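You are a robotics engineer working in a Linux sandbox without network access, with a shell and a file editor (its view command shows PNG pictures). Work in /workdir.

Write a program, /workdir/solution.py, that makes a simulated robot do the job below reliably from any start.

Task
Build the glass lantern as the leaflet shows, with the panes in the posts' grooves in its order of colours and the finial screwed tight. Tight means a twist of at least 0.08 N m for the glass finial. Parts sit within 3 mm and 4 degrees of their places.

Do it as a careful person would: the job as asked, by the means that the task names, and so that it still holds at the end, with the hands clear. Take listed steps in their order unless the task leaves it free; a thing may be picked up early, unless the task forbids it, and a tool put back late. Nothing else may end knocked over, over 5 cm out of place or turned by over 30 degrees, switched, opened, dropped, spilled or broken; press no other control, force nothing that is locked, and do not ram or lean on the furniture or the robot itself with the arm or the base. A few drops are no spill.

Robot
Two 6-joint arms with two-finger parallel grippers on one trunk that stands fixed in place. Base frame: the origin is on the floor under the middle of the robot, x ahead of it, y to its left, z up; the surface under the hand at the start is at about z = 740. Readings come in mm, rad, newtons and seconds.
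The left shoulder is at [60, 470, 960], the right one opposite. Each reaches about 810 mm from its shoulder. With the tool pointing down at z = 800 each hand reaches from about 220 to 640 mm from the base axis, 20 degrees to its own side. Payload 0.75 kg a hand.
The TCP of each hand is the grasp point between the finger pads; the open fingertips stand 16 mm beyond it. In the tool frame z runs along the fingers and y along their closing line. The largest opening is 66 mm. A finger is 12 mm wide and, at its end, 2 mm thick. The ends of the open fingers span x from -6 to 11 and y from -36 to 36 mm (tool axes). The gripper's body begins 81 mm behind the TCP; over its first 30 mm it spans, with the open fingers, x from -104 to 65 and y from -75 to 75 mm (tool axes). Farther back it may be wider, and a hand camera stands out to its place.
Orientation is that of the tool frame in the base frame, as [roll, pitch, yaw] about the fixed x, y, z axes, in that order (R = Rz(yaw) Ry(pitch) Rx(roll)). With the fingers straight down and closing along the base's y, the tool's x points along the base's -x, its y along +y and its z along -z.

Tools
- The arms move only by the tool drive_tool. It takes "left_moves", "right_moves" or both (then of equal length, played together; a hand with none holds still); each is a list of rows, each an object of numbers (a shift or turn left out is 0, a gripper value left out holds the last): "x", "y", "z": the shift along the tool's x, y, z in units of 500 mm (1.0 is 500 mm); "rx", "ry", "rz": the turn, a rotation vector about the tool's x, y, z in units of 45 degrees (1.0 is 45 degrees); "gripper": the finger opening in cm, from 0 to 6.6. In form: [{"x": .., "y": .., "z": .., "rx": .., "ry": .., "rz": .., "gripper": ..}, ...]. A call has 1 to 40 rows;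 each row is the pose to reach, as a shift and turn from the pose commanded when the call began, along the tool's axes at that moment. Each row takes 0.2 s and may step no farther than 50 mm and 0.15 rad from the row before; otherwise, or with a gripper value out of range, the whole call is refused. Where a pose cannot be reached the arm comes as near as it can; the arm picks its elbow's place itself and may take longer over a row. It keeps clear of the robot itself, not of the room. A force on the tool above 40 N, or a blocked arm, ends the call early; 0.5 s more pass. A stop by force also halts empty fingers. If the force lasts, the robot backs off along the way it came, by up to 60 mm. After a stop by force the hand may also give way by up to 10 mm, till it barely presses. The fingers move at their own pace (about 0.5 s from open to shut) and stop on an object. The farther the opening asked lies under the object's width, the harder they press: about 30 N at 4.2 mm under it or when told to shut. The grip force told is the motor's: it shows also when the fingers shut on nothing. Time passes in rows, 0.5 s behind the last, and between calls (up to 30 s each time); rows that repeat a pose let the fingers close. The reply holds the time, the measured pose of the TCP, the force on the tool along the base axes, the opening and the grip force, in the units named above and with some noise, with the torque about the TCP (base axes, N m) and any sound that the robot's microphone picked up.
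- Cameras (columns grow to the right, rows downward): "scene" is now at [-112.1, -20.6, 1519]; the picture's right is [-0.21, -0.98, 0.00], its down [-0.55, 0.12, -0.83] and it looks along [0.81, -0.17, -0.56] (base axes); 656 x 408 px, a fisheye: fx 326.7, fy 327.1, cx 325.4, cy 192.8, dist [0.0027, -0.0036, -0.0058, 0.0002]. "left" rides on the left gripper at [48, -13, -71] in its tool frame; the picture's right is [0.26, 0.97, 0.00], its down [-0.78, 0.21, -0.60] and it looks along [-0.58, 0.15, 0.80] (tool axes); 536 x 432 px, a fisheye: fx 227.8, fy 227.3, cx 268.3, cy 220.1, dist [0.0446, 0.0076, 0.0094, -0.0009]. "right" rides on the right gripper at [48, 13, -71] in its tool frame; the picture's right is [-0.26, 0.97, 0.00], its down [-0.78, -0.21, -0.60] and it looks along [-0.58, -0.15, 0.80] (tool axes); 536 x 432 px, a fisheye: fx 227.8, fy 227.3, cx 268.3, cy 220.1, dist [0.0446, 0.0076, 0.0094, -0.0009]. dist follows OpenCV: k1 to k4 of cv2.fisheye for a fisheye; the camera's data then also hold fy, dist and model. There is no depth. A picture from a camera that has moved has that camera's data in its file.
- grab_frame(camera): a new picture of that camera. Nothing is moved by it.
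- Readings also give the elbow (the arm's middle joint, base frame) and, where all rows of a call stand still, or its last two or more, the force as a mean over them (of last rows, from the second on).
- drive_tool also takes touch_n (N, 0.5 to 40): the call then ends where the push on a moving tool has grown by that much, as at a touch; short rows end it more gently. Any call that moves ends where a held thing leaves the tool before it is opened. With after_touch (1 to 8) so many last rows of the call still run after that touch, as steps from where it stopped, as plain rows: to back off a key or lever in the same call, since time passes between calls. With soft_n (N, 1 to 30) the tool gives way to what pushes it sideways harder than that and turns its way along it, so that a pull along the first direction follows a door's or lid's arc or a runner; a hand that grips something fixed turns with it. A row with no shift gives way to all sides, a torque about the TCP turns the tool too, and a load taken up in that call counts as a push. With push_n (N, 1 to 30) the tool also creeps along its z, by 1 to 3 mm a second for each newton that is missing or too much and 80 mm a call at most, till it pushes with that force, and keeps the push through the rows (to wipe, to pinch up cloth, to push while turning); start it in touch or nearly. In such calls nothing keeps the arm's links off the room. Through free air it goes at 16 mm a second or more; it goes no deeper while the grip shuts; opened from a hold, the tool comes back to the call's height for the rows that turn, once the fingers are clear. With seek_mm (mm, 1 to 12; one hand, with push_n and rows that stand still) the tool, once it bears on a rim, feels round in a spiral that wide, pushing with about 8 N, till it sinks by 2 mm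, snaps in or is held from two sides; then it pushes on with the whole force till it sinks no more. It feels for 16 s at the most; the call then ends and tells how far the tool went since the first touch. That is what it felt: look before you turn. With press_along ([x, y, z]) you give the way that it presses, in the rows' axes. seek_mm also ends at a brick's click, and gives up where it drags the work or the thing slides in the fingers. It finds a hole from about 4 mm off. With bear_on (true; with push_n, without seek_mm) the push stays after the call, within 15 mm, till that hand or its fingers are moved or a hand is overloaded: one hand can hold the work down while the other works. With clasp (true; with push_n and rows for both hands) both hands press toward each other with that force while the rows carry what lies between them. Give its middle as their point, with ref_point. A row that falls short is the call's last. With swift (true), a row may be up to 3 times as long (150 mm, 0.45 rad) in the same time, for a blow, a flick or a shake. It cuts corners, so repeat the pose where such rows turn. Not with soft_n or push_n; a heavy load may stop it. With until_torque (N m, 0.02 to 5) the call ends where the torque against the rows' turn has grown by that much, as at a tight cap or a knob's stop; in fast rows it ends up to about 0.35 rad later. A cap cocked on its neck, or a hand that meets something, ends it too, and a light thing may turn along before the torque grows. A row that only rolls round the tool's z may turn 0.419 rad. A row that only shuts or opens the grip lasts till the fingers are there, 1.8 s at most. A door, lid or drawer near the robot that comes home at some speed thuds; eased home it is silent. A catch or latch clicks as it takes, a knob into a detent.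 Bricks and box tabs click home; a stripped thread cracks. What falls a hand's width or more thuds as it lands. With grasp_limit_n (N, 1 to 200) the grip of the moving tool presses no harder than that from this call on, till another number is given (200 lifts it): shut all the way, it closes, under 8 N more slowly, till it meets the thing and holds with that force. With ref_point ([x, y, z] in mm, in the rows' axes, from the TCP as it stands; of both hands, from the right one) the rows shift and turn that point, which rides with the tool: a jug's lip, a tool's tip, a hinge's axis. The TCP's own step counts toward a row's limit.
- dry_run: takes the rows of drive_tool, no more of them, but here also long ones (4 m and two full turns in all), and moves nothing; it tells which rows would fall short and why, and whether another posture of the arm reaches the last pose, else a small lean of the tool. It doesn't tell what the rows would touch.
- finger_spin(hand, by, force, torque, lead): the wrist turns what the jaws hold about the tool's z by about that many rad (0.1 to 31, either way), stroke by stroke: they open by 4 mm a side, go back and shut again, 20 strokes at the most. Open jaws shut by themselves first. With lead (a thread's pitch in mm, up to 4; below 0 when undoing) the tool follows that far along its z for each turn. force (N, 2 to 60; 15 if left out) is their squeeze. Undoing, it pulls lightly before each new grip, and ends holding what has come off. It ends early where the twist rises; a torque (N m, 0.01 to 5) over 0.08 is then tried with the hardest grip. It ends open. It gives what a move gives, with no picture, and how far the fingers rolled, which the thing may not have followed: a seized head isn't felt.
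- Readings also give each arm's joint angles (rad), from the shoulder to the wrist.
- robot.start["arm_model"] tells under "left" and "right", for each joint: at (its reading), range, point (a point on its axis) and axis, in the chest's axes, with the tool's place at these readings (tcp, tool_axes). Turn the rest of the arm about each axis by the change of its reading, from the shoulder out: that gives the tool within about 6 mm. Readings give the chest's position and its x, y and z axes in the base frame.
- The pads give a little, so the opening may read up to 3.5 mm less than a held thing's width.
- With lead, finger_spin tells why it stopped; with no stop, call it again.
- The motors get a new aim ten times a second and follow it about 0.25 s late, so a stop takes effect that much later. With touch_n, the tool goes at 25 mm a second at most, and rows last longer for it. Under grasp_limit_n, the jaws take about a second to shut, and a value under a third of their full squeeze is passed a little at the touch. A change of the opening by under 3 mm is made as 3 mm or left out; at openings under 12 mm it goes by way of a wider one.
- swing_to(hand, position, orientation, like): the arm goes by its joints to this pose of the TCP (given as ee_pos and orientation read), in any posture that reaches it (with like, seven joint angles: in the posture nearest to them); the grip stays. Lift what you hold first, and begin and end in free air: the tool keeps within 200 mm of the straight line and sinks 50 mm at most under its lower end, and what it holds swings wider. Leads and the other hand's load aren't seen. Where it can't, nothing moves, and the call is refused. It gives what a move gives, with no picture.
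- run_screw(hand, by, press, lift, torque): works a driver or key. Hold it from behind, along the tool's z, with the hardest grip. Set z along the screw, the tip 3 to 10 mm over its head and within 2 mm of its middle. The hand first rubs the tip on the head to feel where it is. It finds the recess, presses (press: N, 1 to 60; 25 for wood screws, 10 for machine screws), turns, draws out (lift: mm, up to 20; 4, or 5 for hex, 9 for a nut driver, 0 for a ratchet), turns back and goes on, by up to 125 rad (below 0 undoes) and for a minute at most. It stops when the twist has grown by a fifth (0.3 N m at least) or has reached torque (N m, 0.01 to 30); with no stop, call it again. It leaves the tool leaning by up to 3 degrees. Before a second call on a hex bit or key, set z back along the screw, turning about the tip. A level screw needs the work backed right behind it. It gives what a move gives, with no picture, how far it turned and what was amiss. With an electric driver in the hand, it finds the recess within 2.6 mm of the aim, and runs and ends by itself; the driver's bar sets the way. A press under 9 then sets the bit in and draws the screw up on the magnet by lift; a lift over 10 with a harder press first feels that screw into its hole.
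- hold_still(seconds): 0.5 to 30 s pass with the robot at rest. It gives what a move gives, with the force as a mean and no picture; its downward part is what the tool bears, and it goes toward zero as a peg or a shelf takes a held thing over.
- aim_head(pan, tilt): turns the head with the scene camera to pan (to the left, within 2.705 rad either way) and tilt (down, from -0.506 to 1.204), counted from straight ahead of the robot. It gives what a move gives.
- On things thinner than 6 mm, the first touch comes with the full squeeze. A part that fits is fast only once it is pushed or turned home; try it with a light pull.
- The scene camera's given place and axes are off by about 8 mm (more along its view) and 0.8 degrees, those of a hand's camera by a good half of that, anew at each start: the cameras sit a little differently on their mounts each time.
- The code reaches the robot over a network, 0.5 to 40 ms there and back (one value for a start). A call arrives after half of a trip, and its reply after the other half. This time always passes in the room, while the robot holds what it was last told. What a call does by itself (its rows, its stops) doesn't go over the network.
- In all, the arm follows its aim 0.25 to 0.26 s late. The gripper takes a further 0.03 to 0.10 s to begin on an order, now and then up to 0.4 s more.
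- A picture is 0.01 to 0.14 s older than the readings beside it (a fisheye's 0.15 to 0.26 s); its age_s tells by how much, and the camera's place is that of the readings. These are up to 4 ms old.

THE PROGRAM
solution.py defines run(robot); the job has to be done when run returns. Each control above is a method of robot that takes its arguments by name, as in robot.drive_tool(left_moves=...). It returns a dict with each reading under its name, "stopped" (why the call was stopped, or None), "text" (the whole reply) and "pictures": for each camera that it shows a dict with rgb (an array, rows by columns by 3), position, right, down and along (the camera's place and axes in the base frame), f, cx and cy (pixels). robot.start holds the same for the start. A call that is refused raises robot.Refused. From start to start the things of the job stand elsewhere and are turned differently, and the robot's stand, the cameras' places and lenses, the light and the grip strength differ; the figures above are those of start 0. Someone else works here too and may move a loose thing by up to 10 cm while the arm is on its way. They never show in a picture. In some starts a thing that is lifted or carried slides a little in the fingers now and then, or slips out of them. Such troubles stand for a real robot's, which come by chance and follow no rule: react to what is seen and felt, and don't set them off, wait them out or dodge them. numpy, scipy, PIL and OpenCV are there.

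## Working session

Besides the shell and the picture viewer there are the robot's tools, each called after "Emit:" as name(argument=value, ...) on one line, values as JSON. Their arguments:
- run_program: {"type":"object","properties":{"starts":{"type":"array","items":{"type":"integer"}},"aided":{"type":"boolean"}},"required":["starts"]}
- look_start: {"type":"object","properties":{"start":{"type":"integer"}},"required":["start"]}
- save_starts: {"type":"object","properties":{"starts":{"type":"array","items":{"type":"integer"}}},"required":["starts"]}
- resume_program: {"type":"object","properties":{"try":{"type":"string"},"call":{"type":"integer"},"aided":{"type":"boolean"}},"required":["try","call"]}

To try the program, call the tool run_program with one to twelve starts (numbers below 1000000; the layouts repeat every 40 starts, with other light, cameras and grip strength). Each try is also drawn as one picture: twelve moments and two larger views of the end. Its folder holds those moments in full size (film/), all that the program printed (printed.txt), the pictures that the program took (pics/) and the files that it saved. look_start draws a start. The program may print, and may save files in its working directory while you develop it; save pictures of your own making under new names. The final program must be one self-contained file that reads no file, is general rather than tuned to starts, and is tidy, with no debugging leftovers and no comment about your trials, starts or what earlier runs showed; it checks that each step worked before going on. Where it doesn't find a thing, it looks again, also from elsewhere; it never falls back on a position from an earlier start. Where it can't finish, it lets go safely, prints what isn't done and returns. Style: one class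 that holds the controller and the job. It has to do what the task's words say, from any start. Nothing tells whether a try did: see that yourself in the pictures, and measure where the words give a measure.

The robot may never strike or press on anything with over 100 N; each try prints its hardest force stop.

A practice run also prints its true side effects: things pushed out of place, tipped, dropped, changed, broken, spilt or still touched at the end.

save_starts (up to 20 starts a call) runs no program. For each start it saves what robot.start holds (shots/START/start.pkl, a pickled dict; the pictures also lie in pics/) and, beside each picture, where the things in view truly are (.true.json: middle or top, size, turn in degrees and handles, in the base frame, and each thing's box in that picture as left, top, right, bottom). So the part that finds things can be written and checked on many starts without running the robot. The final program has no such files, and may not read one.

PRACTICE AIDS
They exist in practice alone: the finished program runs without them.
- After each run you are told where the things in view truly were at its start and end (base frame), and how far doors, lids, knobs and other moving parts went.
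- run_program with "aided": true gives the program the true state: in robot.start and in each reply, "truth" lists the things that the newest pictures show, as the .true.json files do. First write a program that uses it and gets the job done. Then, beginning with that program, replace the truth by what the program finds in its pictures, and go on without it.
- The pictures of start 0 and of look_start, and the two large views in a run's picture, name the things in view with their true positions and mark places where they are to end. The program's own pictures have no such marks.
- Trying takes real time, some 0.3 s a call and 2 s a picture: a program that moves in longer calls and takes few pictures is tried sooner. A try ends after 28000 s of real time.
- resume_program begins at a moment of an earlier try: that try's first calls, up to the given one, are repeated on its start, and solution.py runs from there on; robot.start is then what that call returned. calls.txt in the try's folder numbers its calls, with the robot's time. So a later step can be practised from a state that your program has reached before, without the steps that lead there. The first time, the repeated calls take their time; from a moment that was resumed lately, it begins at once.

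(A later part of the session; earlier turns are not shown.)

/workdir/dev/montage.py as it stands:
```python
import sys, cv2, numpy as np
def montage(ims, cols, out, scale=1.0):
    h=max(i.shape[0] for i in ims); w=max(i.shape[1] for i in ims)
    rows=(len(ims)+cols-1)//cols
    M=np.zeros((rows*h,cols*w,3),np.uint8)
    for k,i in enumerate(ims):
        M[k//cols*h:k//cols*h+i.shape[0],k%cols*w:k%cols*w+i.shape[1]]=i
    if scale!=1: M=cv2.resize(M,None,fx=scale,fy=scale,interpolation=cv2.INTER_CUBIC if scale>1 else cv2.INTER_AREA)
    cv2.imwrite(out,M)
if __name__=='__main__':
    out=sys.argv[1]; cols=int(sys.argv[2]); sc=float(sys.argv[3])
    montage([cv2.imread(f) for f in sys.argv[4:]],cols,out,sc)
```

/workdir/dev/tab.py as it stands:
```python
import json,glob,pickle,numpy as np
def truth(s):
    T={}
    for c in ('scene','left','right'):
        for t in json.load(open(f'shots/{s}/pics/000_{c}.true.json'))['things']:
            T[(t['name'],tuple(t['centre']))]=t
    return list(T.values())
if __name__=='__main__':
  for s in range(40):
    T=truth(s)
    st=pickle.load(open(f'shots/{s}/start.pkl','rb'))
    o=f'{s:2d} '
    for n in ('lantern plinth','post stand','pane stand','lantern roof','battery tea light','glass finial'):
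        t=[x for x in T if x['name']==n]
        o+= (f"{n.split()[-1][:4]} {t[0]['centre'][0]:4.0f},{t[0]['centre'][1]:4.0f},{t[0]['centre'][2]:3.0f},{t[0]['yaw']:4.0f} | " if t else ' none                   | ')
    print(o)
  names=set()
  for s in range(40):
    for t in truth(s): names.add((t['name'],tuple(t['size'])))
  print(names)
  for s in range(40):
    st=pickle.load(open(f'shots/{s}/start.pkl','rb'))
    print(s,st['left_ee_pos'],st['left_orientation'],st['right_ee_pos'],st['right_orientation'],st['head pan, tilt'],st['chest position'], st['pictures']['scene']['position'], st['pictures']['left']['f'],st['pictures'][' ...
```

```bash
cd /workdir; python3 - <<'E'
import sys; sys.path.insert(0,'dev')
from tab import truth
import pickle
for s in range(40):
    for t in truth(s):
        if 'leaflet' in t['name']: print(s,t)
for s in range(0,40,5):
    st=pickle.load(open(f'shots/{s}/start.pkl','rb'))
    for c in st['pictures']:
        p=st['pictures'][c]; print(s,c,p['f'],p['fy'],p['cx'],p['cy'],p['dist'])
for s in range(12):
    print(s,[(t['name'][:6],t['centre'],t['yaw'],t['tilt']) for t in truth(s) if 'corner' in t['name'] or 'lantern pane' in t['name']])
E
python3 dev/montage.py tmp/m.png 4 0.9 $(for i in 1 2 4 6 10 13 15 21 24 29 30 39; do echo shots/$i/pics/000_left.png; done)
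```

```text
2 {'name': 'lantern leaflet', 'centre': [814.0, 184.0, 873.0], 'size': [420.0, 193.0, 265.0], 'yaw': -90.0, 'tilt': 0, 'foot_top_z': [740.0, 1005.0], 'box': [317, 251, 491, 399]}
3 {'name': 'lantern leaflet', 'centre': [701.0, -125.0, 873.0], 'size': [420.0, 193.0, 265.0], 'yaw': -88.0, 'tilt': 0, 'foot_top_z': [740.0, 1005.0], 'box': [206, 230, 457, 405]}
6 {'name': 'lantern leaflet', 'centre': [704.0, 131.0, 873.0], 'size': [420.0, 193.0, 265.0], 'yaw': -97.0, 'tilt': 0, 'foot_top_z': [740.0, 1005.0], 'box': [336, 219, 526, 404]}
31 {'name': 'lantern leaflet', 'centre': [713.0, 66.0, 873.0], 'size': [420.0, 193.0, 265.0], 'yaw': -89.0, 'tilt': 0, 'foot_top_z': [740.0, 1005.0], 'box': [240, 241, 497, 435]}
0 scene 326.7 327.1 325.4 192.8 [ 0.0027 -0.0036 -0.0058  0.0002]
0 right 227.8 227.3 268.3 220.1 [ 0.0446  0.0076  0.0094 -0.0009]
0 left 227.8 227.3 268.3 220.1 [ 0.0446  0.0076  0.0094 -0.0009]
5 scene 326.7 327.1 325.4 192.8 [ 0.0027 -0.0036 -0.0058  0.0002]
5 right 227.8 227.3 268.3 220.1 [ 0.0446  0.0076  0.0094 -0.0009]
5 left 227.8 227.3 268.3 220.1 [ 0.0446  0.0076  0.0094 -0.0009]
10 scene 326.7 327.1 325.4 192.8 [ 0.0027 -0.0036 -0.0058  0.0002]
10 right 227.8 227.3 268.3 220.1 [ 0.0446  0.0076  0.0094 -0.0009]
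10 left 227.8 227.3 268.3 220.1 [ 0.0446  0.0076  0.0094 -0.0009]
15 scene 326.7 327.1 325.4 192.8 [ 0.0027 -0.0036 -0.0058  0.0002]
15 right 227.8 227.3 268.3 220.1 [ 0.0446  0.0076  0.0094 -0.0009]
15 left 227.8 227.3 268.3 220.1 [ 0.0446  0.0076  0.0094 -0.0009]
20 scene 326.7 327.1 325.4 192.8 [ 0.0027 -0.0036 -0.0058  0.0002]
20 right 227.8 227.3 268.3 220.1 [ 0.0446  0.0076  0.0094 -0.0009]
20 left 227.8 227.3 268.3 220.1 [ 0.0446  0.0076  0.0094 -0.0009]
25 scene 326.7 327.1 325.4 192.8 [ 0.0027 -0.0036 -0.0058  0.0002]
25 right 227.8 227.3 268.3 220.1 [ 0.0446  0.0076  0.0094 -0.0009]
25 left 227.8 227.3 268.3 220.1 [ 0.0446  0.0076  0.0094 -0.0009]
30 scene 326.7 327.1 325.4 192.8 [ 0.0027 -0.0036 -0.0058  0.0002]
30 right 227.8 227.3 268.3 220.1 [ 0.0446  0.0076  0.0094 -0.0009]
30 left 227.8 227.3 268.3 220.1 [ 0.0446  0.0076  0.0094 -0.0009]
35 scene 326.7 327.1 325.4 192.8 [ 0.0027 -0.0036 -0.0058  0.0002]
35 right 227.8 227.3 268.3 220.1 [ 0.0446  0.0076  0.0094 -0.0009]
35 left 227.8 227.3 268.3 220.1 [ 0.0446  0.0076  0.0094 -0.0009]
0 [('groove', [498.0, 343.0, 812.0], -86.0, 0), ('groove', [502.0, 288.0, 812.0], -86.0, 0), ('groove', [505.0, 233.0, 812.0], 4.0, 0), ('groove', [509.0, 178.0, 812.0], -176.0, 0), ('teal l', [567.0, -211.0, 802.0], -121.0, 2), ('yellow', [498.0, -170.0, 802.0], -121.0, 2), ('red la', [506.0, -305.0, 802.0], -121.0, 2), ('blue l', [441.0, -266.0, 802.0], -121.0, 2)]
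1 [('groove', [563.0, 426.0, 812.0], -98.0, 0), ('groove', [555.0, 372.0, 812.0], -98.0, 0), ('groove', [547.0, 318.0, 812.0], -8.0, 0), ('groove', [539.0, 263.0, 812.0], 172.0, 0), ('teal l', [411.0, -72.0, 802.0], -67.0, 2), ('yellow', [337.0, -103.0, 802.0], -67.0, 2), ('red la', [451.0, -176.0, 802.0], -67.0, 2), ('blue l', [380.0, -206.0, 802.0], -67.0, 2)]
2 [('groove', [515.0, 436.0, 812.0], -83.0, 0), ('groove', [522.0, 382.0, 812.0], -83.0, 0), ('groove', [529.0, 327.0, 812.0], 7.0, 0), ('groove', [536.0, 273.0, 812.0], -173.0, 0), ('teal l', [639.0, 17.0, 802.0], -99.0, 2), ('yellow', [560.0, 29.0, 802.0], -99.0, 2), ('red la', [619.0, -93.0, 802.0], -99.0, 2), ('blue l', [543.0, -82.0, 802.0], -99.0, 2)]
3 [('groove', [495.0, 248.0, 812.0], -80.0, 0), ('groove', [505.0, 194.0, 812.0], -80.0, 0), ('groove', [515.0, 140.0, 812.0], 10.0, 0), ('groove', [525.0, 86.0, 812.0], -170.0, 0), ('teal l', [434.0, -230.0, 802.0], -113.0, 2), ('yellow', [361.0, -198.0, 802.0], -113.0, 2), ('red la', [387.0, -332.0, 802.0], -113.0, 2), ('blue l', [316.0, -301.0, 802.0], -113.0, 2)]
4 [('groove', [577.0, 352.0, 812.0], -111.0, 0), ('groove', [557.0, 300.0, 812.0], -111.0, 0), ('groove', [538.0, 249.0, 812.0], -21.0, 0), ('groove', [519.0, 198.0, 812.0], 159.0, 0), ('teal l', [478.0, -141.0, 802.0], -84.0, 2), ('yellow', [399.0, -150.0, 802.0], -84.0, 2), ('red la', [487.0, -253.0, 802.0], -84.0, 2), ('blue l', [411.0, -261.0, 802.0], -84.0, 2)]
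5 [('groove', [589.0, 357.0, 812.0], -104.0, 0), ('groove', [576.0, 304.0, 812.0], -104.0, 0), ('groove', [562.0, 251.0, 812.0], -14.0, 0), ('groove', [549.0, 197.0, 812.0], 166.0, 0), ('teal l', [543.0, -88.0, 802.0], -97.0, 2), ('yellow', [464.0, -79.0, 802.0], -97.0, 2), ('red la', [527.0, -199.0, 802.0], -97.0, 2), ('blue l', [451.0, -190.0, 802.0], -97.0, 2)]
6 [('groove', [518.0, 333.0, 812.0], -114.0, 0), ('groove', [496.0, 283.0, 812.0], -114.0, 0), ('groove', [473.0, 232.0, 812.0], -24.0, 0), ('groove', [451.0, 182.0, 812.0], 156.0, 0), ('teal l', [435.0, -129.0, 802.0], -89.0, 2), ('yellow', [355.0, -130.0, 802.0], -89.0, 2), ('red la', [435.0, -241.0, 802.0], -89.0, 2), ('blue l', [358.0, -242.0, 802.0], -89.0, 2)]
7 [('groove', [555.0, 251.0, 812.0], -85.0, 0), ('groove', [560.0, 197.0, 812.0], -85.0, 0), ('groove', [564.0, 142.0, 812.0], 5.0, 0), ('groove', [569.0, 87.0, 812.0], -175.0, 0), ('teal l', [530.0, -135.0, 802.0], -93.0, 2), ('yellow', [450.0, -130.0, 802.0], -93.0, 2), ('red la', [520.0, -246.0, 802.0], -93.0, 2), ('blue l', [443.0, -242.0, 802.0], -93.0, 2)]
8 [('groove', [526.0, 356.0, 812.0], -69.0, 0), ('groove', [546.0, 305.0, 812.0], -69.0, 0), ('groove', [567.0, 254.0, 812.0], 21.0, 0), ('groove', [587.0, 202.0, 812.0], -159.0, 0), ('teal l', [478.0, -173.0, 802.0], -125.0, 2), ('yellow', [412.0, -127.0, 802.0], -125.0, 2), ('red la', [411.0, -263.0, 802.0], -125.0, 2), ('blue l', [348.0, -219.0, 802.0], -125.0, 2)]
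9 [('groove', [552.0, 277.0, 812.0], -83.0, 0), ('groove', [559.0, 223.0, 812.0], -83.0, 0), ('groove', [566.0, 168.0, 812.0], 7.0, 0), ('groove', [573.0, 114.0, 812.0], -173.0, 0), ('teal l', [573.0, -180.0, 802.0], -89.0, 2), ('yellow', [493.0, -182.0, 802.0], -89.0, 2), ('red la', [571.0, -292.0, 802.0], -89.0, 2), ('blue l', [495.0, -293.0, 802.0], -89.0, 2)]
10 [('groove', [503.0, 278.0, 812.0], -72.0, 0), ('groove', [520.0, 225.0, 812.0], -72.0, 0), ('groove', [538.0, 173.0, 812.0], 18.0, 0), ('groove', [555.0, 121.0, 812.0], -162.0, 0), ('teal l', [547.0, -214.0, 802.0], -94.0, 2), ('yellow', [467.0, -208.0, 802.0], -94.0, 2), ('red la', [536.0, -326.0, 802.0], -94.0, 2), ('blue l', [459.0, -320.0, 802.0], -94.0, 2)]
11 [('groove', [587.0, 330.0, 812.0], -104.0, 0), ('groove', [573.0, 277.0, 812.0], -104.0, 0), ('groove', [560.0, 223.0, 812.0], -14.0, 0), ('groove', [546.0, 170.0, 812.0], 166.0, 0), ('teal l', [590.0, -121.0, 802.0], -69.0, 2), ('yellow', [515.0, -150.0, 802.0], -69.0, 2), ('red la', [626.0, -227.0, 802.0], -69.0, 2), ('blue l', [555.0, -254.0, 802.0], -69.0, 2)]
```

View /workdir/tmp/m.png

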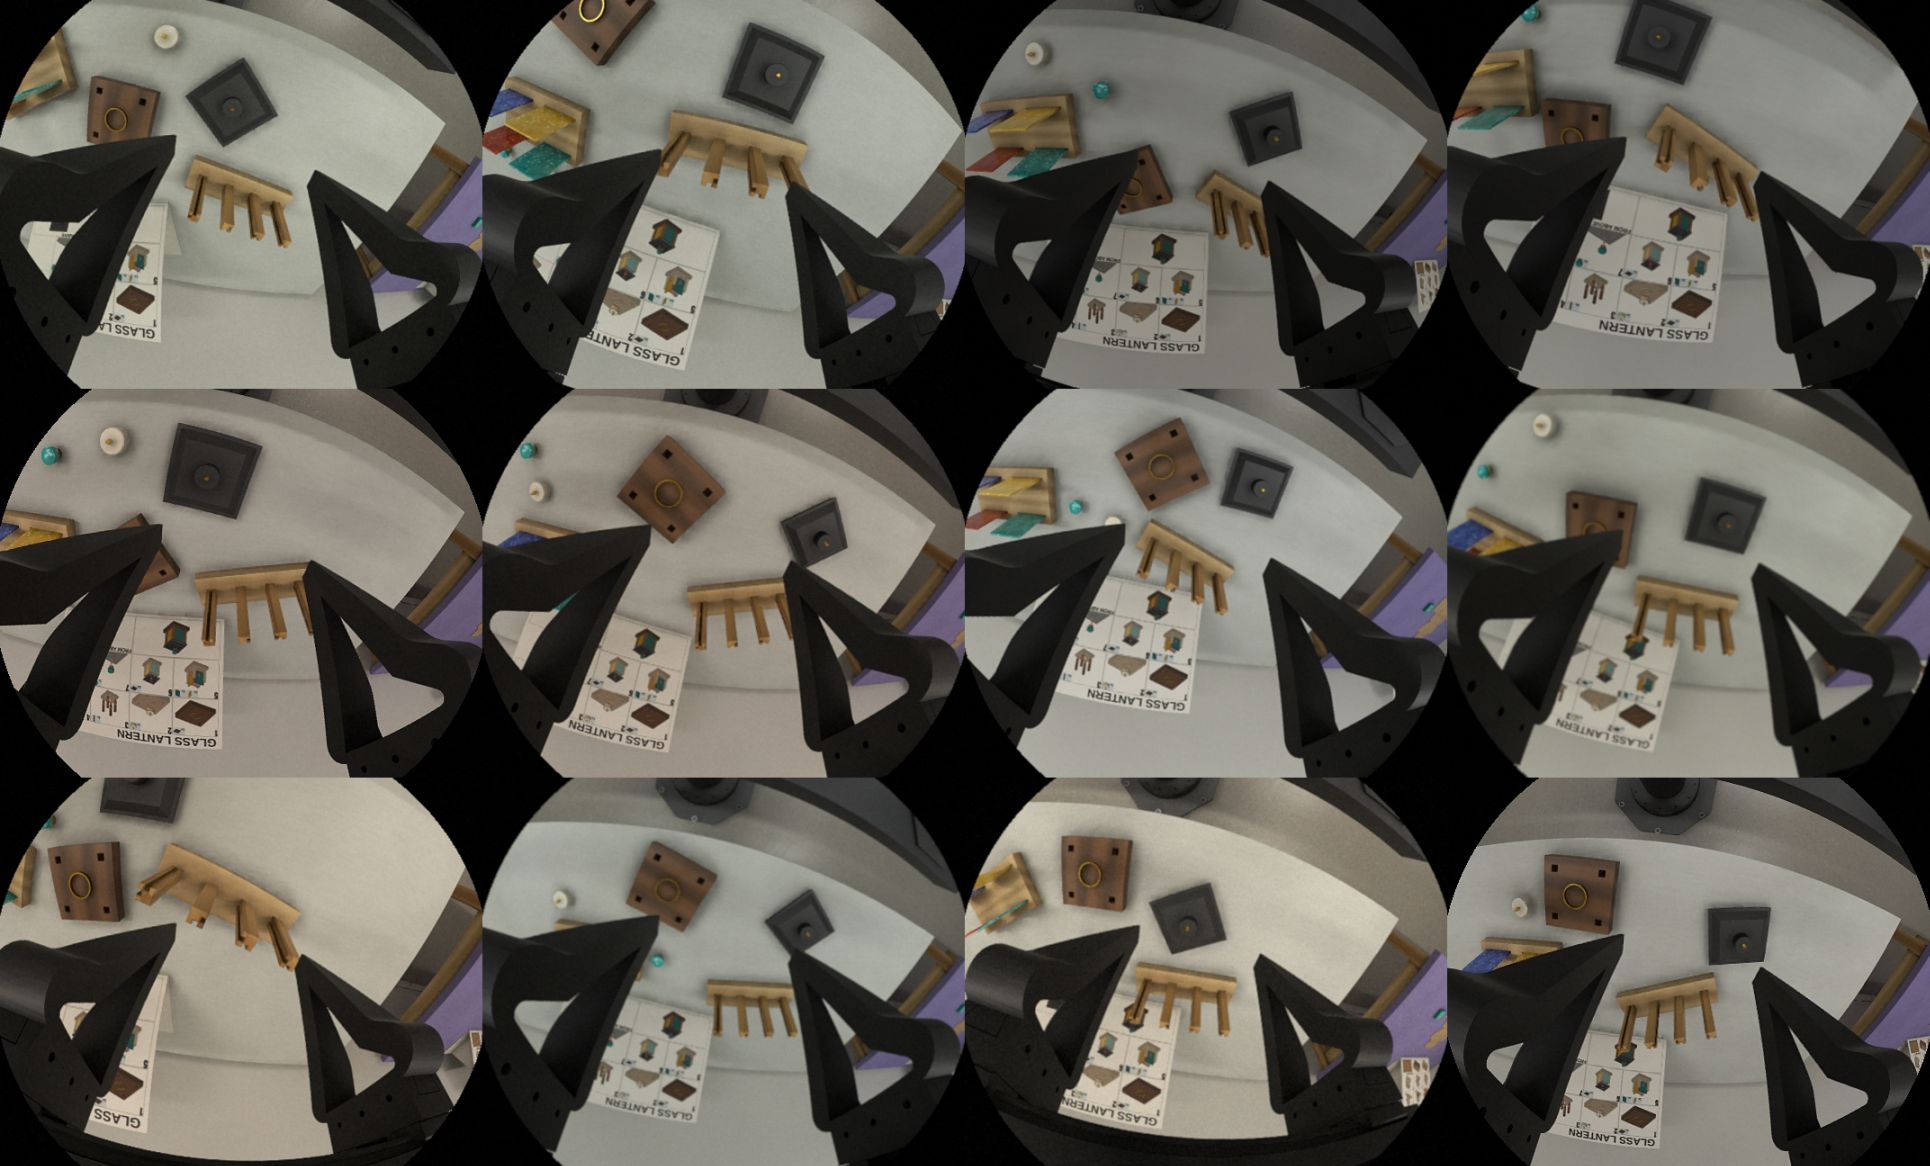

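```bash
cd /workdir; cat > dev/base.py <<'E'
import time, pickle
import numpy as np, cv2
from scipy.spatial.transform import Rotation as Rot
np.set_printoptions(precision=2, suppress=True, linewidth=200)
def rpy(o): return Rot.from_euler('xyz',o).as_matrix()
def rv(v): return Rot.from_rotvec(v).as_matrix()
def Rz(a): return rv([0,0,a])
def Ry(a): return rv([0,a,0])
def Rx(a): return rv([a,0,0])
DOWN=np.diag([-1.,1,-1])
class B:
    def __init__(s,robot):
        s.r=robot; s.st=robot.start; s.log=[]; s.n=0
    def pose(s,h): return np.array(s.st[h+'_ee_pos'],float), rpy(s.st[h+'_orientation'])
    def rows(s,h,p,R,step=40,astep=0.13,grip=None,hold=0):
        p0,R0=s.pose(h)
        d=R0.T@(np.array(p,float)-p0); w=Rot.from_matrix(R0.T@R).as_rotvec()
        n=int(max(1,np.ceil(np.linalg.norm(d)/step),np.ceil(np.linalg.norm(w)/astep)))
        rows=[]
        for i in list(range(1,n+1))+[n]*hold:
            a=d*i/n/500; b=w*i/n/(np.pi/4)
            r=dict(x=a[0],y=a[1],z=a[2],rx=b[0],ry=b[1],rz=b[2])
            if grip is not None: r['gripper']=grip/10
            rows.append({k:float(v) for k,v in r.items()})
        return rows
    def move(s,h,p,R,step=40,astep=0.13,grip=None,hold=0,**kw):
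        t=time.time()
        s.st=s.r.drive_tool(**{h+'_moves':s.rows(h,p,R,step,astep,grip,hold)},**kw)
        q,Q=s.pose(h)
        print(h,'move',np.array(p,float),'err',q-p,np.degrees(Rot.from_matrix(Q@R.T).as_rotvec()),'F',s.st[h+'_ft_force'],'w',s.st[h+'_grip_width'],'stop',s.st['stopped'],'clk',s.st['clock'],'pics',list(s.st.get('pictures',{})),'%.1fs'%(time.time()-t))
        return s.st
    def snap(s,c,tag=''):
        t=time.time()
        r=s.r.grab_frame(camera=c)
        p=dict(r['pictures'][c])
        s.n+=1
        s.log.append(dict(tag=tag,cam=c,pic=p,st={k:v for k,v in r.items() if k not in('pictures',)},last={k:v for k,v in s.st.items() if k not in('pictures',)}))
        print('snap',s.n-1,c,tag,'%.1fs'%(time.time()-t))
        return r
    def save(s): pickle.dump(s.log,open('log.pkl','wb'))
E
cat > dev/e1.py <<'E'
def run(robot):
    b=B(robot)
    print(robot.start.keys())
    r=b.snap('right'); print(r.keys()); print(r['text'])
    h='right'
    for y in (-125,-10,-240):
      for z,pit in ((960,50),(880,50)):
        R=Ry(-np.radians(pit))@DOWN
        b.move(h,[520,y,z+30],R)
        b.move(h,[520,y,z+30],R,hold=1)
        b.snap(h,'leaf')
    print(b.st['text'])
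    b.save()
E
cat dev/base.py dev/e1.py > solution.py
```

```text
(no output)
```

Emit:
run_program(starts=[3], aided=true)

```text
start 3: the program ran to its end; ended at 14 s after 19 calls; force stops 0; side effects: none; picture: runs/003_start3/film.png
truly, at the start (base frame, mm): lantern plinth middle [343.0, 26.0, 755.0], turned -67.0 degrees; grooved corner post middle [495.0, 248.0, 812.0], turned -80.0 degrees; grooved corner post middle [505.0, 194.0, 812.0], turned -80.0 degrees; grooved corner post middle [515.0, 140.0, 812.0], turned 10.0 degrees; grooved corner post middle [525.0, 86.0, 812.0], turned -170.0 degrees; teal lantern pane middle [434.0, -230.0, 802.0], turned -113.0 degrees; yellow lantern pane middle [361.0, -198.0, 802.0], turned -113.0 degrees; red lantern pane middle [387.0, -332.0, 802.0], turned -113.0 degrees; blue lantern pane middle [316.0, -301.0, 802.0], turned -113.0 degrees; battery tea light middle [443.0, -98.0, 759.0], turned -115.0 degrees; lantern roof middle [314.0, 195.0, 765.0], turned -102.0 degrees; glass finial middle [503.0, 2.0, 754.0], turned -179.0 degrees; pane stand middle [374.0, -265.0, 753.0], turned -113.0 degrees; lantern leaflet middle [701.0, -125.0, 873.0], turned -88.0 degrees; post stand middle [510.0, 167.0, 751.0], turned -80.0 degrees
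truly, at the end (base frame, mm): lantern plinth middle [343.0, 26.0, 755.0], turned -67.0 degrees; grooved corner post middle [495.0, 248.0, 812.0], turned -80.0 degrees; grooved corner post middle [505.0, 194.0, 812.0], turned -80.0 degrees; grooved corner post middle [515.0, 140.0, 812.0], turned 10.0 degrees; grooved corner post middle [525.0, 86.0, 812.0], turned -170.0 degrees; teal lantern pane middle [434.0, -230.0, 802.0], turned -113.0 degrees; yellow lantern pane middle [361.0, -198.0, 802.0], turned -113.0 degrees; red lantern pane middle [387.0, -332.0, 802.0], turned -113.0 degrees; blue lantern pane middle [316.0, -301.0, 802.0], turned -113.0 degrees; battery tea light middle [443.0, -98.0, 759.0], turned -115.0 degrees; lantern roof middle [314.0, 195.0, 765.0], turned -102.0 degrees; glass finial middle [503.0, 2.0, 754.0], turned -179.0 degrees; pane stand middle [374.0, -265.0, 753.0], turned -113.0 degrees; lantern leaflet middle [701.0, -125.0, 873.0], turned -88.0 degrees; post stand middle [510.0, 167.0, 751.0], turned -80.0 degrees
'truth', 'pictures'])
taken
right move [ 520. -125.  990.] err [-1.3  1.5  4.3] [0.73 0.38 0.19] F [-0.1, 0.3, 0.5] w 66.1 stop None clk 2.0 pics [] 1.6s
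right move [ 520. -125.  990.] err [ 1.8 -0.5  0.5] [-0.31 -0.48 -0.06] F [0.0, 0.1, 1.3] w 66.1 stop None clk 3.0 pics [] 0.8s
snap 1 right leaf 1.2s
right move [ 520. -125.  910.] err [0.3 1.5 1.2] [0.06 0.21 0.16] F [0.0, 1.3, 1.5] w 66.1 stop None clk 4.2 pics [] 0.9s
right move [ 520. -125.  910.] err [-0.1 -0.9 -1.6] [ 0.02 -0.19 -0.29] F [-0.4, 0.3, -0.2] w 66.1 stop None clk 5.1 pics [] 0.7s
snap 2 right leaf 1.6s
right move [520. -10. 990.] err [-1.7 -2.7 -6. ] [-0.47  0.49 -0.17] F [-2.3, -2.4, 0.3] w 66.1 stop None clk 6.5 pics [] 1.0s
right move [520. -10. 990.] err [ 0.1  0.1 -0.5] [-0.13  0.21  0.05] F [-2.8, -3.7, -1.2] w 66.1 stop None clk 7.4 pics [] 0.6s
snap 3 right leaf 1.1s
right move [520. -10. 910.] err [1.7 1.7 7.4] [ 0.31 -0.48 -0.06] F [0.1, 0.6, 0.6] w 66.1 stop None clk 8.4 pics [] 0.8s
right move [520. -10. 910.] err [ 0.6  0.1 -0.7] [ 0.06 -0.31 -0.02] F [0.3, -0.3, 0.1] w 66.1 stop None clk 9.4 pics [] 0.6s
snap 4 right leaf 1.1s
right move [ 520. -240.  990.] err [ 1.6  2.8 -8.8] [ 0.06  0.61 -0.25] F [1.5, 1.6, -0.3] w 66.1 stop None clk 11.4 pics [] 1.3s
right move [ 520. -240.  990.] err [-1.5  1.3 -0.5] [0.02 0.21 0.4 ] F [1.5, 1.5, -0.4] w 66.1 stop None clk 12.3 pics [] 1.3s
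snap 5 right leaf 0.9s
right move [ 520. -240.  910.] err [ 1.7  0.8 10.2] [ 0.42 -0.71  0.42] F [-0.8, 0.3, 0.8] w 66.1 stop None clk 13.3 pics [] 0.7s
right move [ 520. -240.  910.] err [ 0.7 -2.2 -0.6] [-0.06 -0.19 -0.28] F [0.1, -0.2, 1.5] w 66.1 stop None clk 14.3 pics [] 0.6s
snap 6 right leaf 1.0s
clock: 14.3
left_ee_pos: [414.7, 767.7, 986.4]
left_orientation: [-3.131, -0.022, -3.138]
left_ft_force: [0.1, -0.3, 1.1]
left_wrist_torque: [-0.01, -0.02, 0.0]
left_grip_width: 66.1
left_grip_force: 0.0
left_joint angles: [-0.695, 0.389, 0.0, 1.278, -0.007, 1.497, -0.691]
left_elbow: [190.0, 578.2, 1214.9]
right_ee_pos: [520.7, -242.2, 909.4]
right_orientation: [-3.14, 0.876, 3.138]
right_ft_force: [0.1, -0.2, 1.5]
right_wrist_torque: [-0.01, -0.02, 0.03]
right_grip_width: 66.1
right_grip_force: 0.1
right_joint angles: [0.639, 0.316, 0.0, 1.936, -1.337, 0.494, 1.752]
right_elbow: [180.1, -379.9, 1226.9]
right joints allow a turn about the tool's z of: [1.222, -4.712]
chest position: [-0.1, -0.1, 960.0]
chest axes: [[1.0, 0.0, 0.0], [0.0, 1.0, 0.0], [0.0, 0.0, 1.0]]
head pan, tilt: [0.023, 0.782]
```

```bash
cd /workdir; ls -R runs/003_start3 | head -60; head -30 runs/003_start3/printed.txt; cat runs/003_start3/calls.txt | cut -c1-200 | head; python3 - <<'E'
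import pickle,cv2,sys
sys.path.insert(0,'dev')
from montage import montage
L=pickle.load(open('runs/003_start3/log.pkl','rb'))
montage([cv2.rotate(l['pic']['rgb'][:,:,::-1].copy(),cv2.ROTATE_180) for l in L[1:]],3,'tmp/m.png',1.2)
print(L[1]['st'])
E
```

```text
runs/003_start3:
calls.txt
film
film.png
log.pkl
pics
printed.txt
solution.py

runs/003_start3/film:
00_0s.png
01_0s.png
02_5s.png
03_5s.png
04_5s.png
05_5s.png
06_11s.png
07_11s.png
08_11s.png
09_11s.png
10_14s.png
11_14s.png

runs/003_start3/pics:
000_left.json
000_left.png
000_right.json
000_right.png
000_scene.json
000_scene.png
001_right.json
001_right.png
004_right.json
004_right.png
008_right.json
008_right.png
011_right.json
011_right.png
014_right.json
014_right.png
018_right.json
018_right.png
021_right.json
021_right.png
dict_keys(['stopped', 'text', 'clock', 'left_ee_pos', 'left_orientation', 'left_ft_force', 'left_wrist_torque', 'left_grip_width', 'left_grip_force', 'left_joint angles', 'left_elbow', 'right_ee_pos', 'right_orientation', 'right_ft_force', 'right_wrist_torque', 'right_grip_width', 'right_grip_force', 'right_joint angles', 'right_elbow', 'chest position', 'chest axes', 'head pan, tilt', 'truth', 'pictures', 'arm_model'])
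snap 0 right  1.2s
dict_keys(['stopped', 'text', 'taken', 'truth', 'pictures'])
taken
right move [ 520. -125.  990.] err [-1.3  1.5  4.3] [0.73 0.38 0.19] F [-0.1, 0.3, 0.5] w 66.1 stop None clk 2.0 pics [] 1.6s
right move [ 520. -125.  990.] err [ 1.8 -0.5  0.5] [-0.31 -0.48 -0.06] F [0.0, 0.1, 1.3] w 66.1 stop None clk 3.0 pics [] 0.8s
snap 1 right leaf 1.2s
right move [ 520. -125.  910.] err [0.3 1.5 1.2] [0.06 0.21 0.16] F [0.0, 1.3, 1.5] w 66.1 stop None clk 4.2 pics [] 0.9s
right move [ 520. -125.  910.] err [-0.1 -0.9 -1.6] [ 0.02 -0.19 -0.29] F [-0.4, 0.3, -0.2] w 66.1 stop None clk 5.1 pics [] 0.7s
snap 2 right leaf 1.6s
right move [520. -10. 990.] err [-1.7 -2.7 -6. ] [-0.47  0.49 -0.17] F [-2.3, -2.4, 0.3] w 66.1 stop None clk 6.5 pics [] 1.0s
right move [520. -10. 990.] err [ 0.1  0.1 -0.5] [-0.13  0.21  0.05] F [-2.8, -3.7, -1.2] w 66.1 stop None clk 7.4 pics [] 0.6s
snap 3 right leaf 1.1s
right move [520. -10. 910.] err [1.7 1.7 7.4] [ 0.31 -0.48 -0.06] F [0.1, 0.6, 0.6] w 66.1 stop None clk 8.4 pics [] 0.8s
right move [520. -10. 910.] err [ 0.6  0.1 -0.7] [ 0.06 -0.31 -0.02] F [0.3, -0.3, 0.1] w 66.1 stop None clk 9.4 pics [] 0.6s
snap 4 right leaf 1.1s
right move [ 520. -240.  990.] err [ 1.6  2.8 -8.8] [ 0.06  0.61 -0.25] F [1.5, 1.6, -0.3] w 66.1 stop None clk 11.4 pics [] 1.3s
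right move [ 520. -240.  990.] err [-1.5  1.3 -0.5] [0.02 0.21 0.4 ] F [1.5, 1.5, -0.4] w 66.1 stop None clk 12.3 pics [] 1.3s
snap 5 right leaf 0.9s
right move [ 520. -240.  910.] err [ 1.7  0.8 10.2] [ 0.42 -0.71  0.42] F [-0.8, 0.3, 0.8] w 66.1 stop None clk 13.3 pics [] 0.7s
right move [ 520. -240.  910.] err [ 0.7 -2.2 -0.6] [-0.06 -0.19 -0.28] F [0.1, -0.2, 1.5] w 66.1 stop None clk 14.3 pics [] 0.6s
snap 6 right leaf 1.0s
clock: 14.3
left_ee_pos: [414.7, 767.7, 986.4]
left_orientation: [-3.131, -0.022, -3.138]
left_ft_force: [0.1, -0.3, 1.1]
left_wrist_torque: [-0.01, -0.02, 0.0]
left_grip_width: 66.1
left_grip_force: 0.0
left_joint angles: [-0.695, 0.389, 0.0, 1.278, -0.007, 1.497, -0.691]
1 0.1 s grab_frame
2 2.0 s drive_tool
3 3.0 s drive_tool
4 3.0 s grab_frame
5 4.2 s drive_tool
6 5.1 s drive_tool
7 5.1 s grab_frame
8 6.5 s drive_tool
9 7.4 s drive_tool
10 7.5 s grab_frame
{'stopped': None, 'text': 'taken', 'taken': '', 'truth': [{'name': 'lantern plinth', 'centre': [343.0, 26.0, 755.0], 'size': [128.0, 128.0, 30.0], 'yaw': -67.0, 'tilt': 0, 'foot_top_z': [740.0, 770.0]}, {'name': 'grooved corner post', 'centre': [495.0, 248.0, 812.0], 'size': [18.0, 18.0, 129.0], 'yaw': -80.0, 'tilt': 0, 'foot_top_z': [748.0, 877.0]}, {'name': 'grooved corner post', 'centre': [505.0, 194.0, 812.0], 'size': [18.0, 18.0, 129.0], 'yaw': -80.0, 'tilt': 0, 'foot_top_z': [748.0, 877.0]}, {'name': 'grooved corner post', 'centre': [515.0, 140.0, 812.0], 'size': [18.0, 18.0, 129.0], 'yaw': 10.0, 'tilt': 0, 'foot_top_z': [748.0, 877.0]}, {'name': 'grooved corner post', 'centre': [525.0, 86.0, 812.0], 'size': [18.0, 18.0, 129.0], 'yaw': -170.0, 'tilt': 0, 'foot_top_z': [748.0, 877.0]}, {'name': 'teal lantern pane', 'centre': [434.0, -230.0, 802.0], 'size': [77.0, 4.0, 113.0], 'yaw': -113.0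, 'tilt': 2, 'foot_top_z': [746.0, 859.0]}, {'name': 'yellow lantern pane', 'centre': [361.0, -198.0, 802.0], 'size': [77.0, 4.0, 113.0], 'yaw': -113.0, 'tilt': 2, 'foot_top_z': [746.0, 859.0]}, {'name': 'red lantern pane', 'centre': [387.0, -332.0, 802.0], 'size': [77.0, 4.0, 113.0], 'yaw': -113.0, 'tilt': 2, 'foot_top_z': [746.0, 859.0]}, {'name': 'blue lantern pane', 'centre': [316.0, -301.0, 802.0], 'size': [77.0, 4.0, 113.0], 'yaw': -113.0, 'tilt': 2, 'foot_top_z': [746.0, 859.0]}, {'name': 'battery tea light', 'centre': [443.0, -98.0, 759.0], 'size': [38.0, 38.0, 38.0], 'yaw': -115.0, 'tilt': 0, 'foot_top_z': [740.0, 778.0]}, {'name': 'lantern roof', 'centre': [314.0, 195.0, 765.0], 'size': [116.0, 116.0, 51.0], 'yaw': -102.0, 'tilt': 0, 'foot_top_z': [740.0, 791.0]}, {'name': 'glass finial', 'centre': [503.0, 2.0, 754.0], 'size': [28.0, 28.0, 28.0], 'yaw': -179.0, 'tilt': 0, 'foot_top_z': [740.0, 768.0]}, {'name': 'lantern leaflet', 'centre': [701.0, -125.0, 873.0], 'size': [420.0, 193.0, 265.0], 'yaw': -88.0, 'tilt': 0, 'foot_top_z': [740.0, 1005.0]}, {'name': 'pane stand', 'centre': [374.0, -265.0, 753.0], 'size': [216.0, 120.0, 26.0], 'yaw': -113.0, 'tilt': 0, 'foot_top_z': [740.0, 766.0]}, {'name': 'post stand', 'centre': [510.0, 167.0, 751.0], 'size': [220.0, 70.0, 22.0], 'yaw': -80.0, 'tilt': 0, 'foot_top_z': [740.0, 762.0]}]}
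```

View /workdir/tmp/m.png

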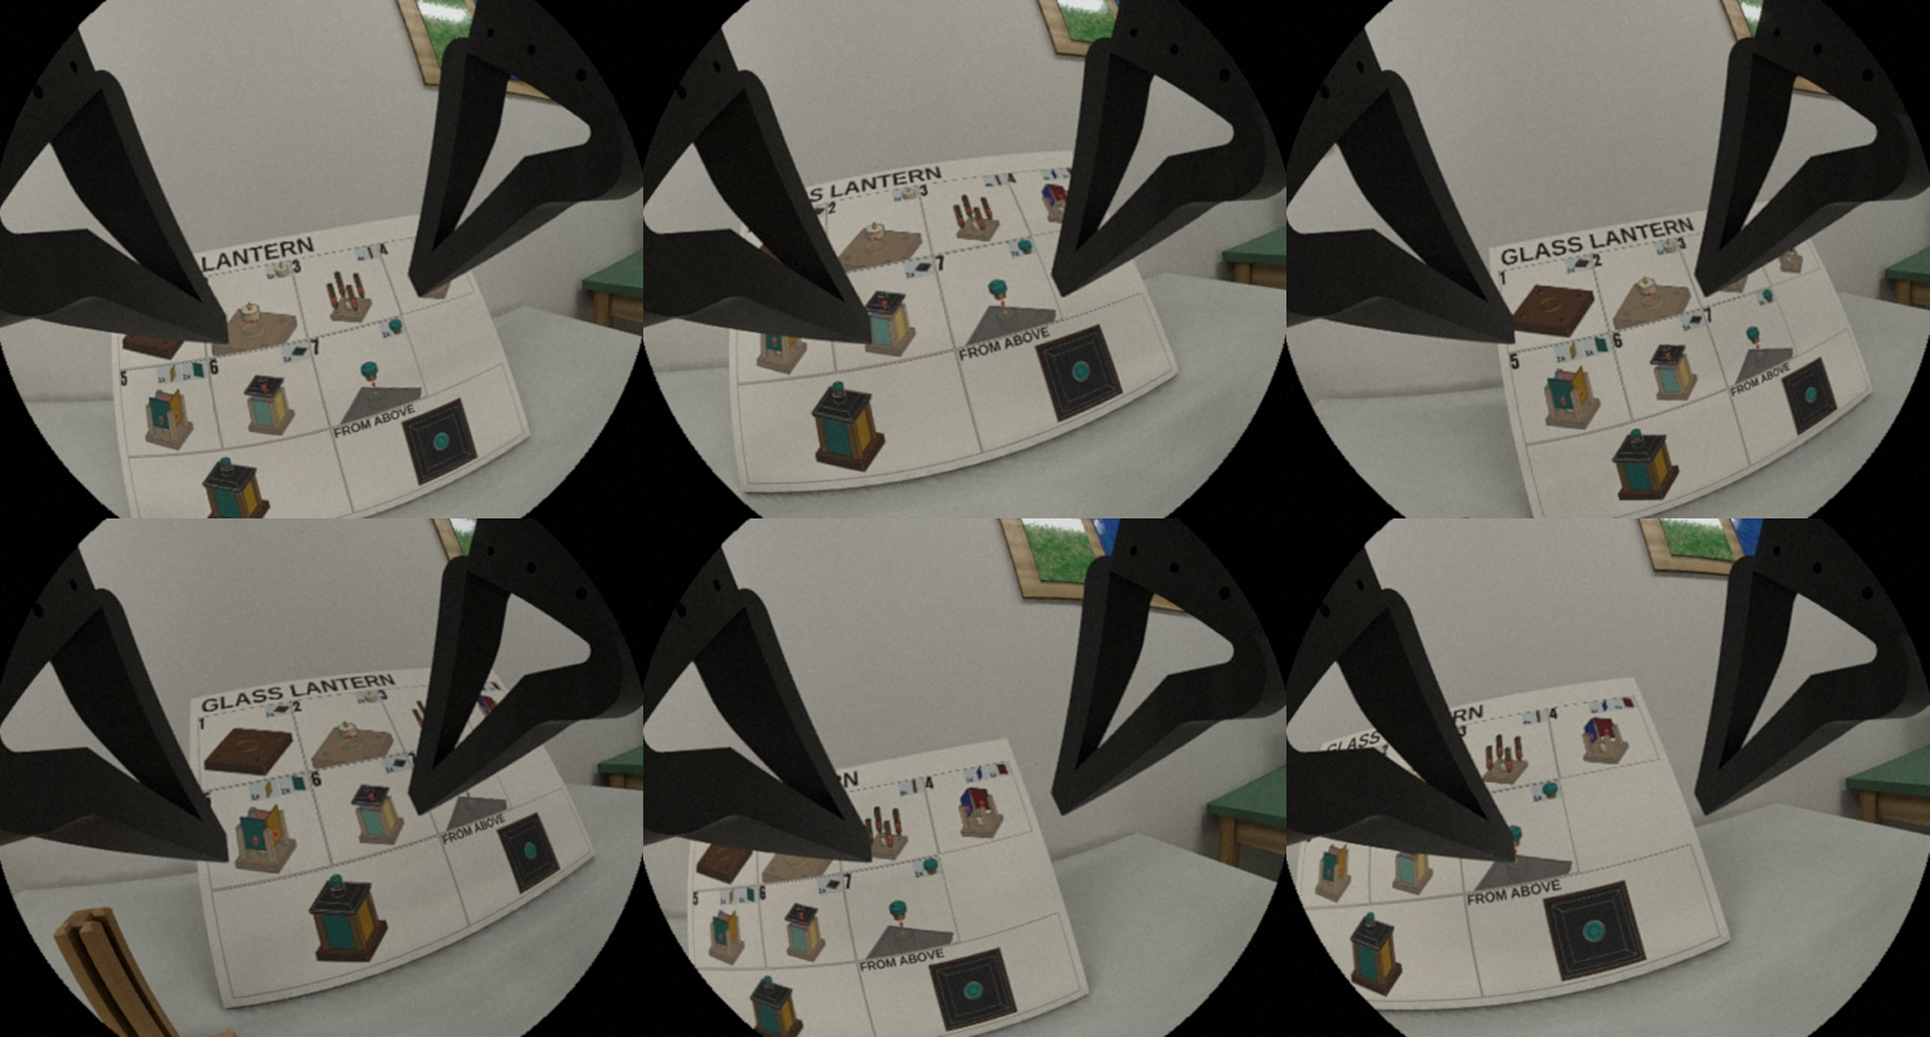

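View /workdir/runs/003_start3/film.png

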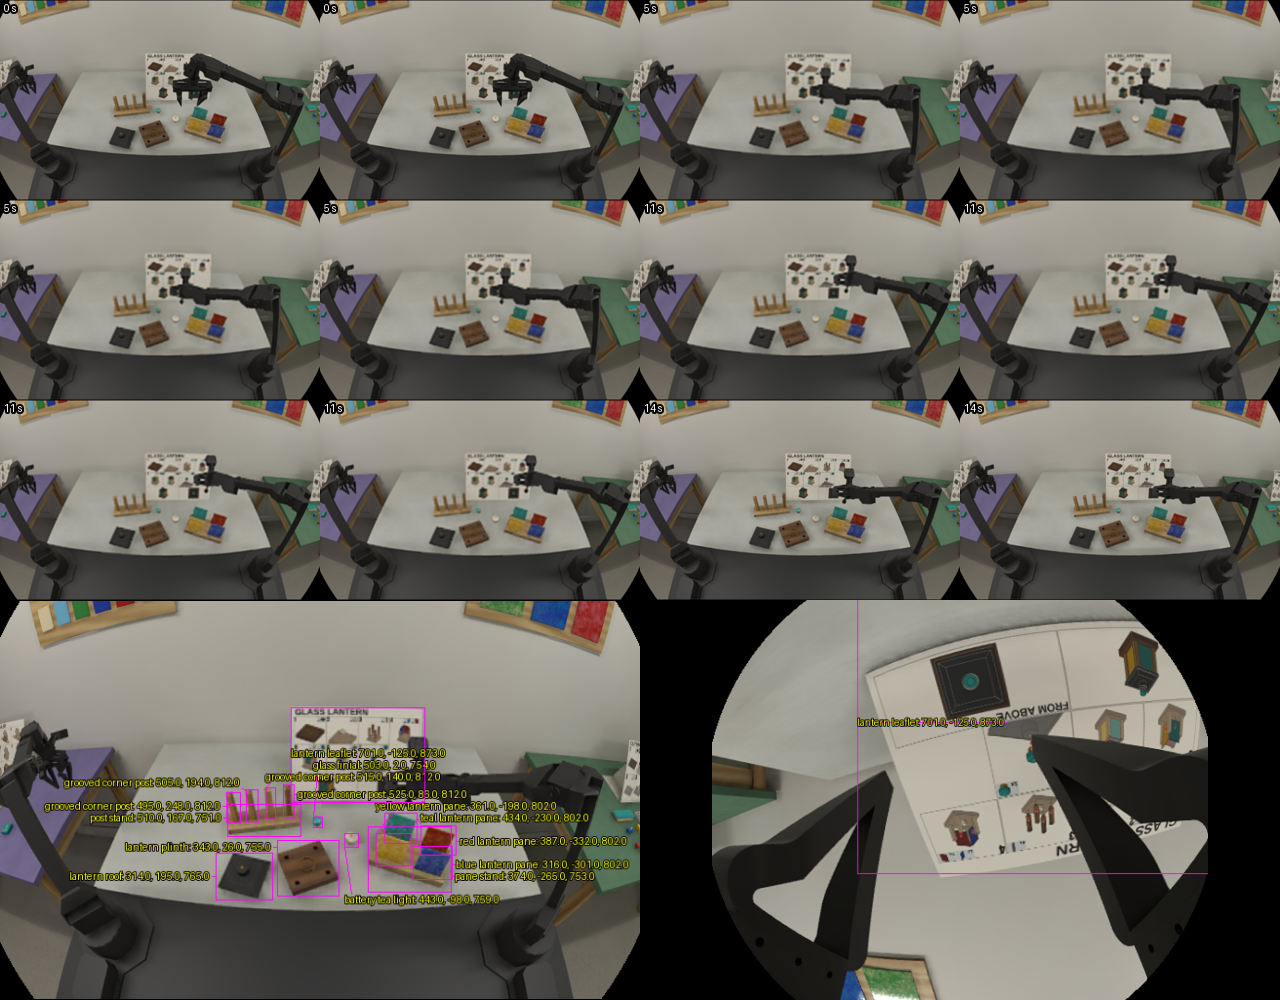

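```bash
cd /workdir; cat > dev/e1.py <<'E'
def run(robot):
    b=B(robot)
    h='right'
    R=Ry(-np.radians(65))@DOWN
    n=np.array([-0.94,0,0.34]); up=np.array([0.34,0,0.94])
    c=np.array([653,-125,873.])
    def go(p,R,h='right'):
        b.move(h,p,R); b.move(h,p,R,hold=1)
    go([500,-125,990],R)
    for v,u in ((75,150),(75,50),(75,-50),(75,-150),(0,-50),(0,50),(0,150),(-80,100),(-80,-100)):
        p=c+up*(v+25)+np.array([0,u,0])+n*(50 if v>-50 else 60)
        go(p,R)
        b.snap(h,'leaf')
    go([450,-125,990],R)
    go([400,-100,950],DOWN)
    T={t['name']:t for t in robot.start['truth']}
    for nm,z,dx in (('lantern plinth',810,20),('battery tea light',810,20),('glass finial',800,20),('yellow lantern pane',900,0)):
        c=T[nm]['centre']
        go([c[0]+dx,c[1],930],DOWN)
        go([c[0]+dx,c[1],z],DOWN)
        b.snap(h,nm)
        go([c[0]+dx,c[1],930],DOWN)
    b.move(h,[330,-330,1000],DOWN)
    h='left'
    go([400,400,1000],DOWN,h)
    for c,z,dx in (([495,248],900,20),([505,194],900,20),([515,140],900,20),([525,86],900,20),([314,195],820,20)):
        go([c[0]+dx,c[1],930],DOWN,h)
        go([c[0]+dx,c[1],z],DOWN,h)
        b.snap(h,'post')
    b.save()
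E
cat dev/base.py dev/e1.py > solution.py
```

```text
(no output)
```

Emit:
run_program(starts=[3], aided=true)

```text
start 3: the program ran to its end; ended at 79 s after 89 calls; force stops 0; side effects: none; picture: runs/004_start3/film.png
truly, at the start (base frame, mm): lantern plinth middle [343.0, 26.0, 755.0], turned -67.0 degrees; grooved corner post middle [495.0, 248.0, 812.0], turned -80.0 degrees; grooved corner post middle [505.0, 194.0, 812.0], turned -80.0 degrees; grooved corner post middle [515.0, 140.0, 812.0], turned 10.0 degrees; grooved corner post middle [525.0, 86.0, 812.0], turned -170.0 degrees; teal lantern pane middle [434.0, -230.0, 802.0], turned -113.0 degrees; yellow lantern pane middle [361.0, -198.0, 802.0], turned -113.0 degrees; red lantern pane middle [387.0, -332.0, 802.0], turned -113.0 degrees; blue lantern pane middle [316.0, -301.0, 802.0], turned -113.0 degrees; battery tea light middle [443.0, -98.0, 759.0], turned -115.0 degrees; lantern roof middle [314.0, 195.0, 765.0], turned -102.0 degrees; glass finial middle [503.0, 2.0, 754.0], turned -179.0 degrees; pane stand middle [374.0, -265.0, 753.0], turned -113.0 degrees; lantern leaflet middle [701.0, -125.0, 873.0], turned -88.0 degrees; post stand middle [510.0, 167.0, 751.0], turned -80.0 degrees
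truly, at the end (base frame, mm): lantern plinth middle [343.0, 26.0, 755.0], turned -67.0 degrees; grooved corner post middle [495.0, 248.0, 812.0], turned -80.0 degrees; grooved corner post middle [505.0, 194.0, 812.0], turned -80.0 degrees; grooved corner post middle [515.0, 140.0, 812.0], turned 10.0 degrees; grooved corner post middle [525.0, 86.0, 812.0], turned -170.0 degrees; teal lantern pane middle [430.0, -228.0, 802.0], turned -113.0 degrees; yellow lantern pane middle [361.0, -198.0, 802.0], turned -113.0 degrees; red lantern pane middle [387.0, -332.0, 802.0], turned -113.0 degrees; blue lantern pane middle [316.0, -301.0, 802.0], turned -113.0 degrees; battery tea light middle [443.0, -98.0, 759.0], turned -115.0 degrees; lantern roof middle [314.0, 195.0, 765.0], turned -102.0 degrees; glass finial middle [503.0, 2.0, 754.0], turned -179.0 degrees; post stand middle [510.0, 167.0, 751.0], turned -80.0 degrees; pane stand middle [374.0, -265.0, 753.0], turned -113.0 degrees
ove [515. 248. 930.] err [ 2.3 -1.1  2.3] [ 0.09 -0.4   0.09] F [-1.6, 1.1, -0.1] w 66.1 stop None clk 61.8 pics [] 0.7s
left move [515. 248. 900.] err [ 2.3 -1.3  2.2] [-0.09 -0.69  0.09] F [0.3, 0.1, 1.5] w 66.1 stop None clk 62.6 pics [] 0.7s
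left move [515. 248. 900.] err [-1.6 -0.7 -3.6] [0.09 0.4  0.09] F [-1.0, 0.5, -0.2] w 66.1 stop None clk 63.5 pics [] 0.9s
snap 13 left post 1.6s
left move [525. 194. 930.] err [-2.8  2.3 -3.5] [ 0.21  0.57 -0.78] F [-4.1, 2.0, -0.8] w 66.1 stop None clk 64.5 pics [] 0.8s
left move [525. 194. 930.] err [ 1.2  0.4 -0.6] [-0.03 -0.11  0.26] F [-3.8, 2.4, -0.9] w 66.1 stop None clk 65.5 pics [] 0.6s
left move [525. 194. 900.] err [ 4.3 -1.9  6. ] [-0.43 -0.8   0.32] F [0.4, 0.2, 0.6] w 66.1 stop None clk 66.2 pics [] 0.6s
left move [525. 194. 900.] err [ 0.  -0.3 -0.9] [0.09 0.17 0.32] F [1.2, -0.6, 0.3] w 66.1 stop None clk 67.2 pics [] 0.8s
snap 14 left post 1.1s
left move [535. 140. 930.] err [-4.4 -3.  -5. ] [ 0.44  0.69 -0.49] F [-4.1, 3.0, -1.1] w 66.1 stop None clk 68.2 pics [] 0.8s
left move [535. 140. 930.] err [-1.3 -1.4 -2. ] [ 0.49  0.29 -0.21] F [-2.2, 1.7, -0.5] w 66.1 stop None clk 69.2 pics [] 0.7s
left move [535. 140. 900.] err [  2.3   0.8 -10.5] [0.2  0.57 0.32] F [5.2, -3.8, 0.1] w 66.1 stop None clk 69.9 pics [] 1.4s
left move [535. 140. 900.] err [0.9 2.2 0.2] [0.09 0.11 0.09] F [5.8, -3.2, 0.1] w 66.1 stop None clk 70.9 pics [] 0.7s
snap 15 left post 1.1s
left move [545.  86. 930.] err [-7.1 42.2 -8.4] [-0.61 -1.03 -0.1 ] F [-2.1, 1.7, -0.2] w 66.1 stop None clk 71.8 pics [] 0.7s
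left move [545.  86. 930.] err [-6.6 41.8 -8.4] [-0.66 -1.09 -0.03] F [-1.0, 0.6, 0.3] w 66.1 stop None clk 72.5 pics [] 0.7s
left move [545.  86. 900.] err [-6.4 41.2 16.9] [-0.61 -1.03  0.09] F [1.2, -0.6, -0.6] w 66.1 stop None clk 73.4 pics [] 0.7s
left move [545.  86. 900.] err [-6.9 40.8 14.1] [-0.49 -0.8   0.09] F [0.7, -0.1, -0.2] w 66.1 stop None clk 74.1 pics [] 0.7s
snap 16 left post 1.1s
left move [334. 195. 930.] err [ 0.3 -2.9  0.4] [-0.09 -0.17 -0.09] F [2.0, -2.2, -0.6] w 66.1 stop None clk 76.2 pics [] 1.7s
left move [334. 195. 930.] err [-1.9 -0.5 -0.2] [ 0.02 -0.11 -0.09] F [1.8, -2.0, 0.7] w 66.1 stop None clk 77.1 pics [] 1.5s
left move [334. 195. 820.] err [ 1.8 -2.7  8.5] [-0.72 -0.92 -0.1 ] F [0.5, -0.3, 0.7] w 66.1 stop None clk 78.3 pics [] 0.9s
left move [334. 195. 820.] err [ 0.5 -0.1 -0.4] [ 0.03 -0.06 -0.21] F [-0.4, -1.1, 1.0] w 66.1 stop None clk 79.2 pics [] 0.7s
snap 17 left post 1.2s
```

```bash
cd /workdir; python3 - <<'E'
import pickle,cv2,sys
sys.path.insert(0,'dev')
from montage import montage
L=pickle.load(open('runs/004_start3/log.pkl','rb'))
montage([cv2.rotate(l['pic']['rgb'][:,:,::-1].copy(),cv2.ROTATE_180)[150:,100:450] for l in L[:9]],3,'tmp/m.png',1.8)
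montage([cv2.rotate(l['pic']['rgb'][:,:,::-1].copy(),cv2.ROTATE_180)[100:,80:480] for l in L[9:]],3,'tmp/m2.png',1.6)
E
```

```text
(no output)
```

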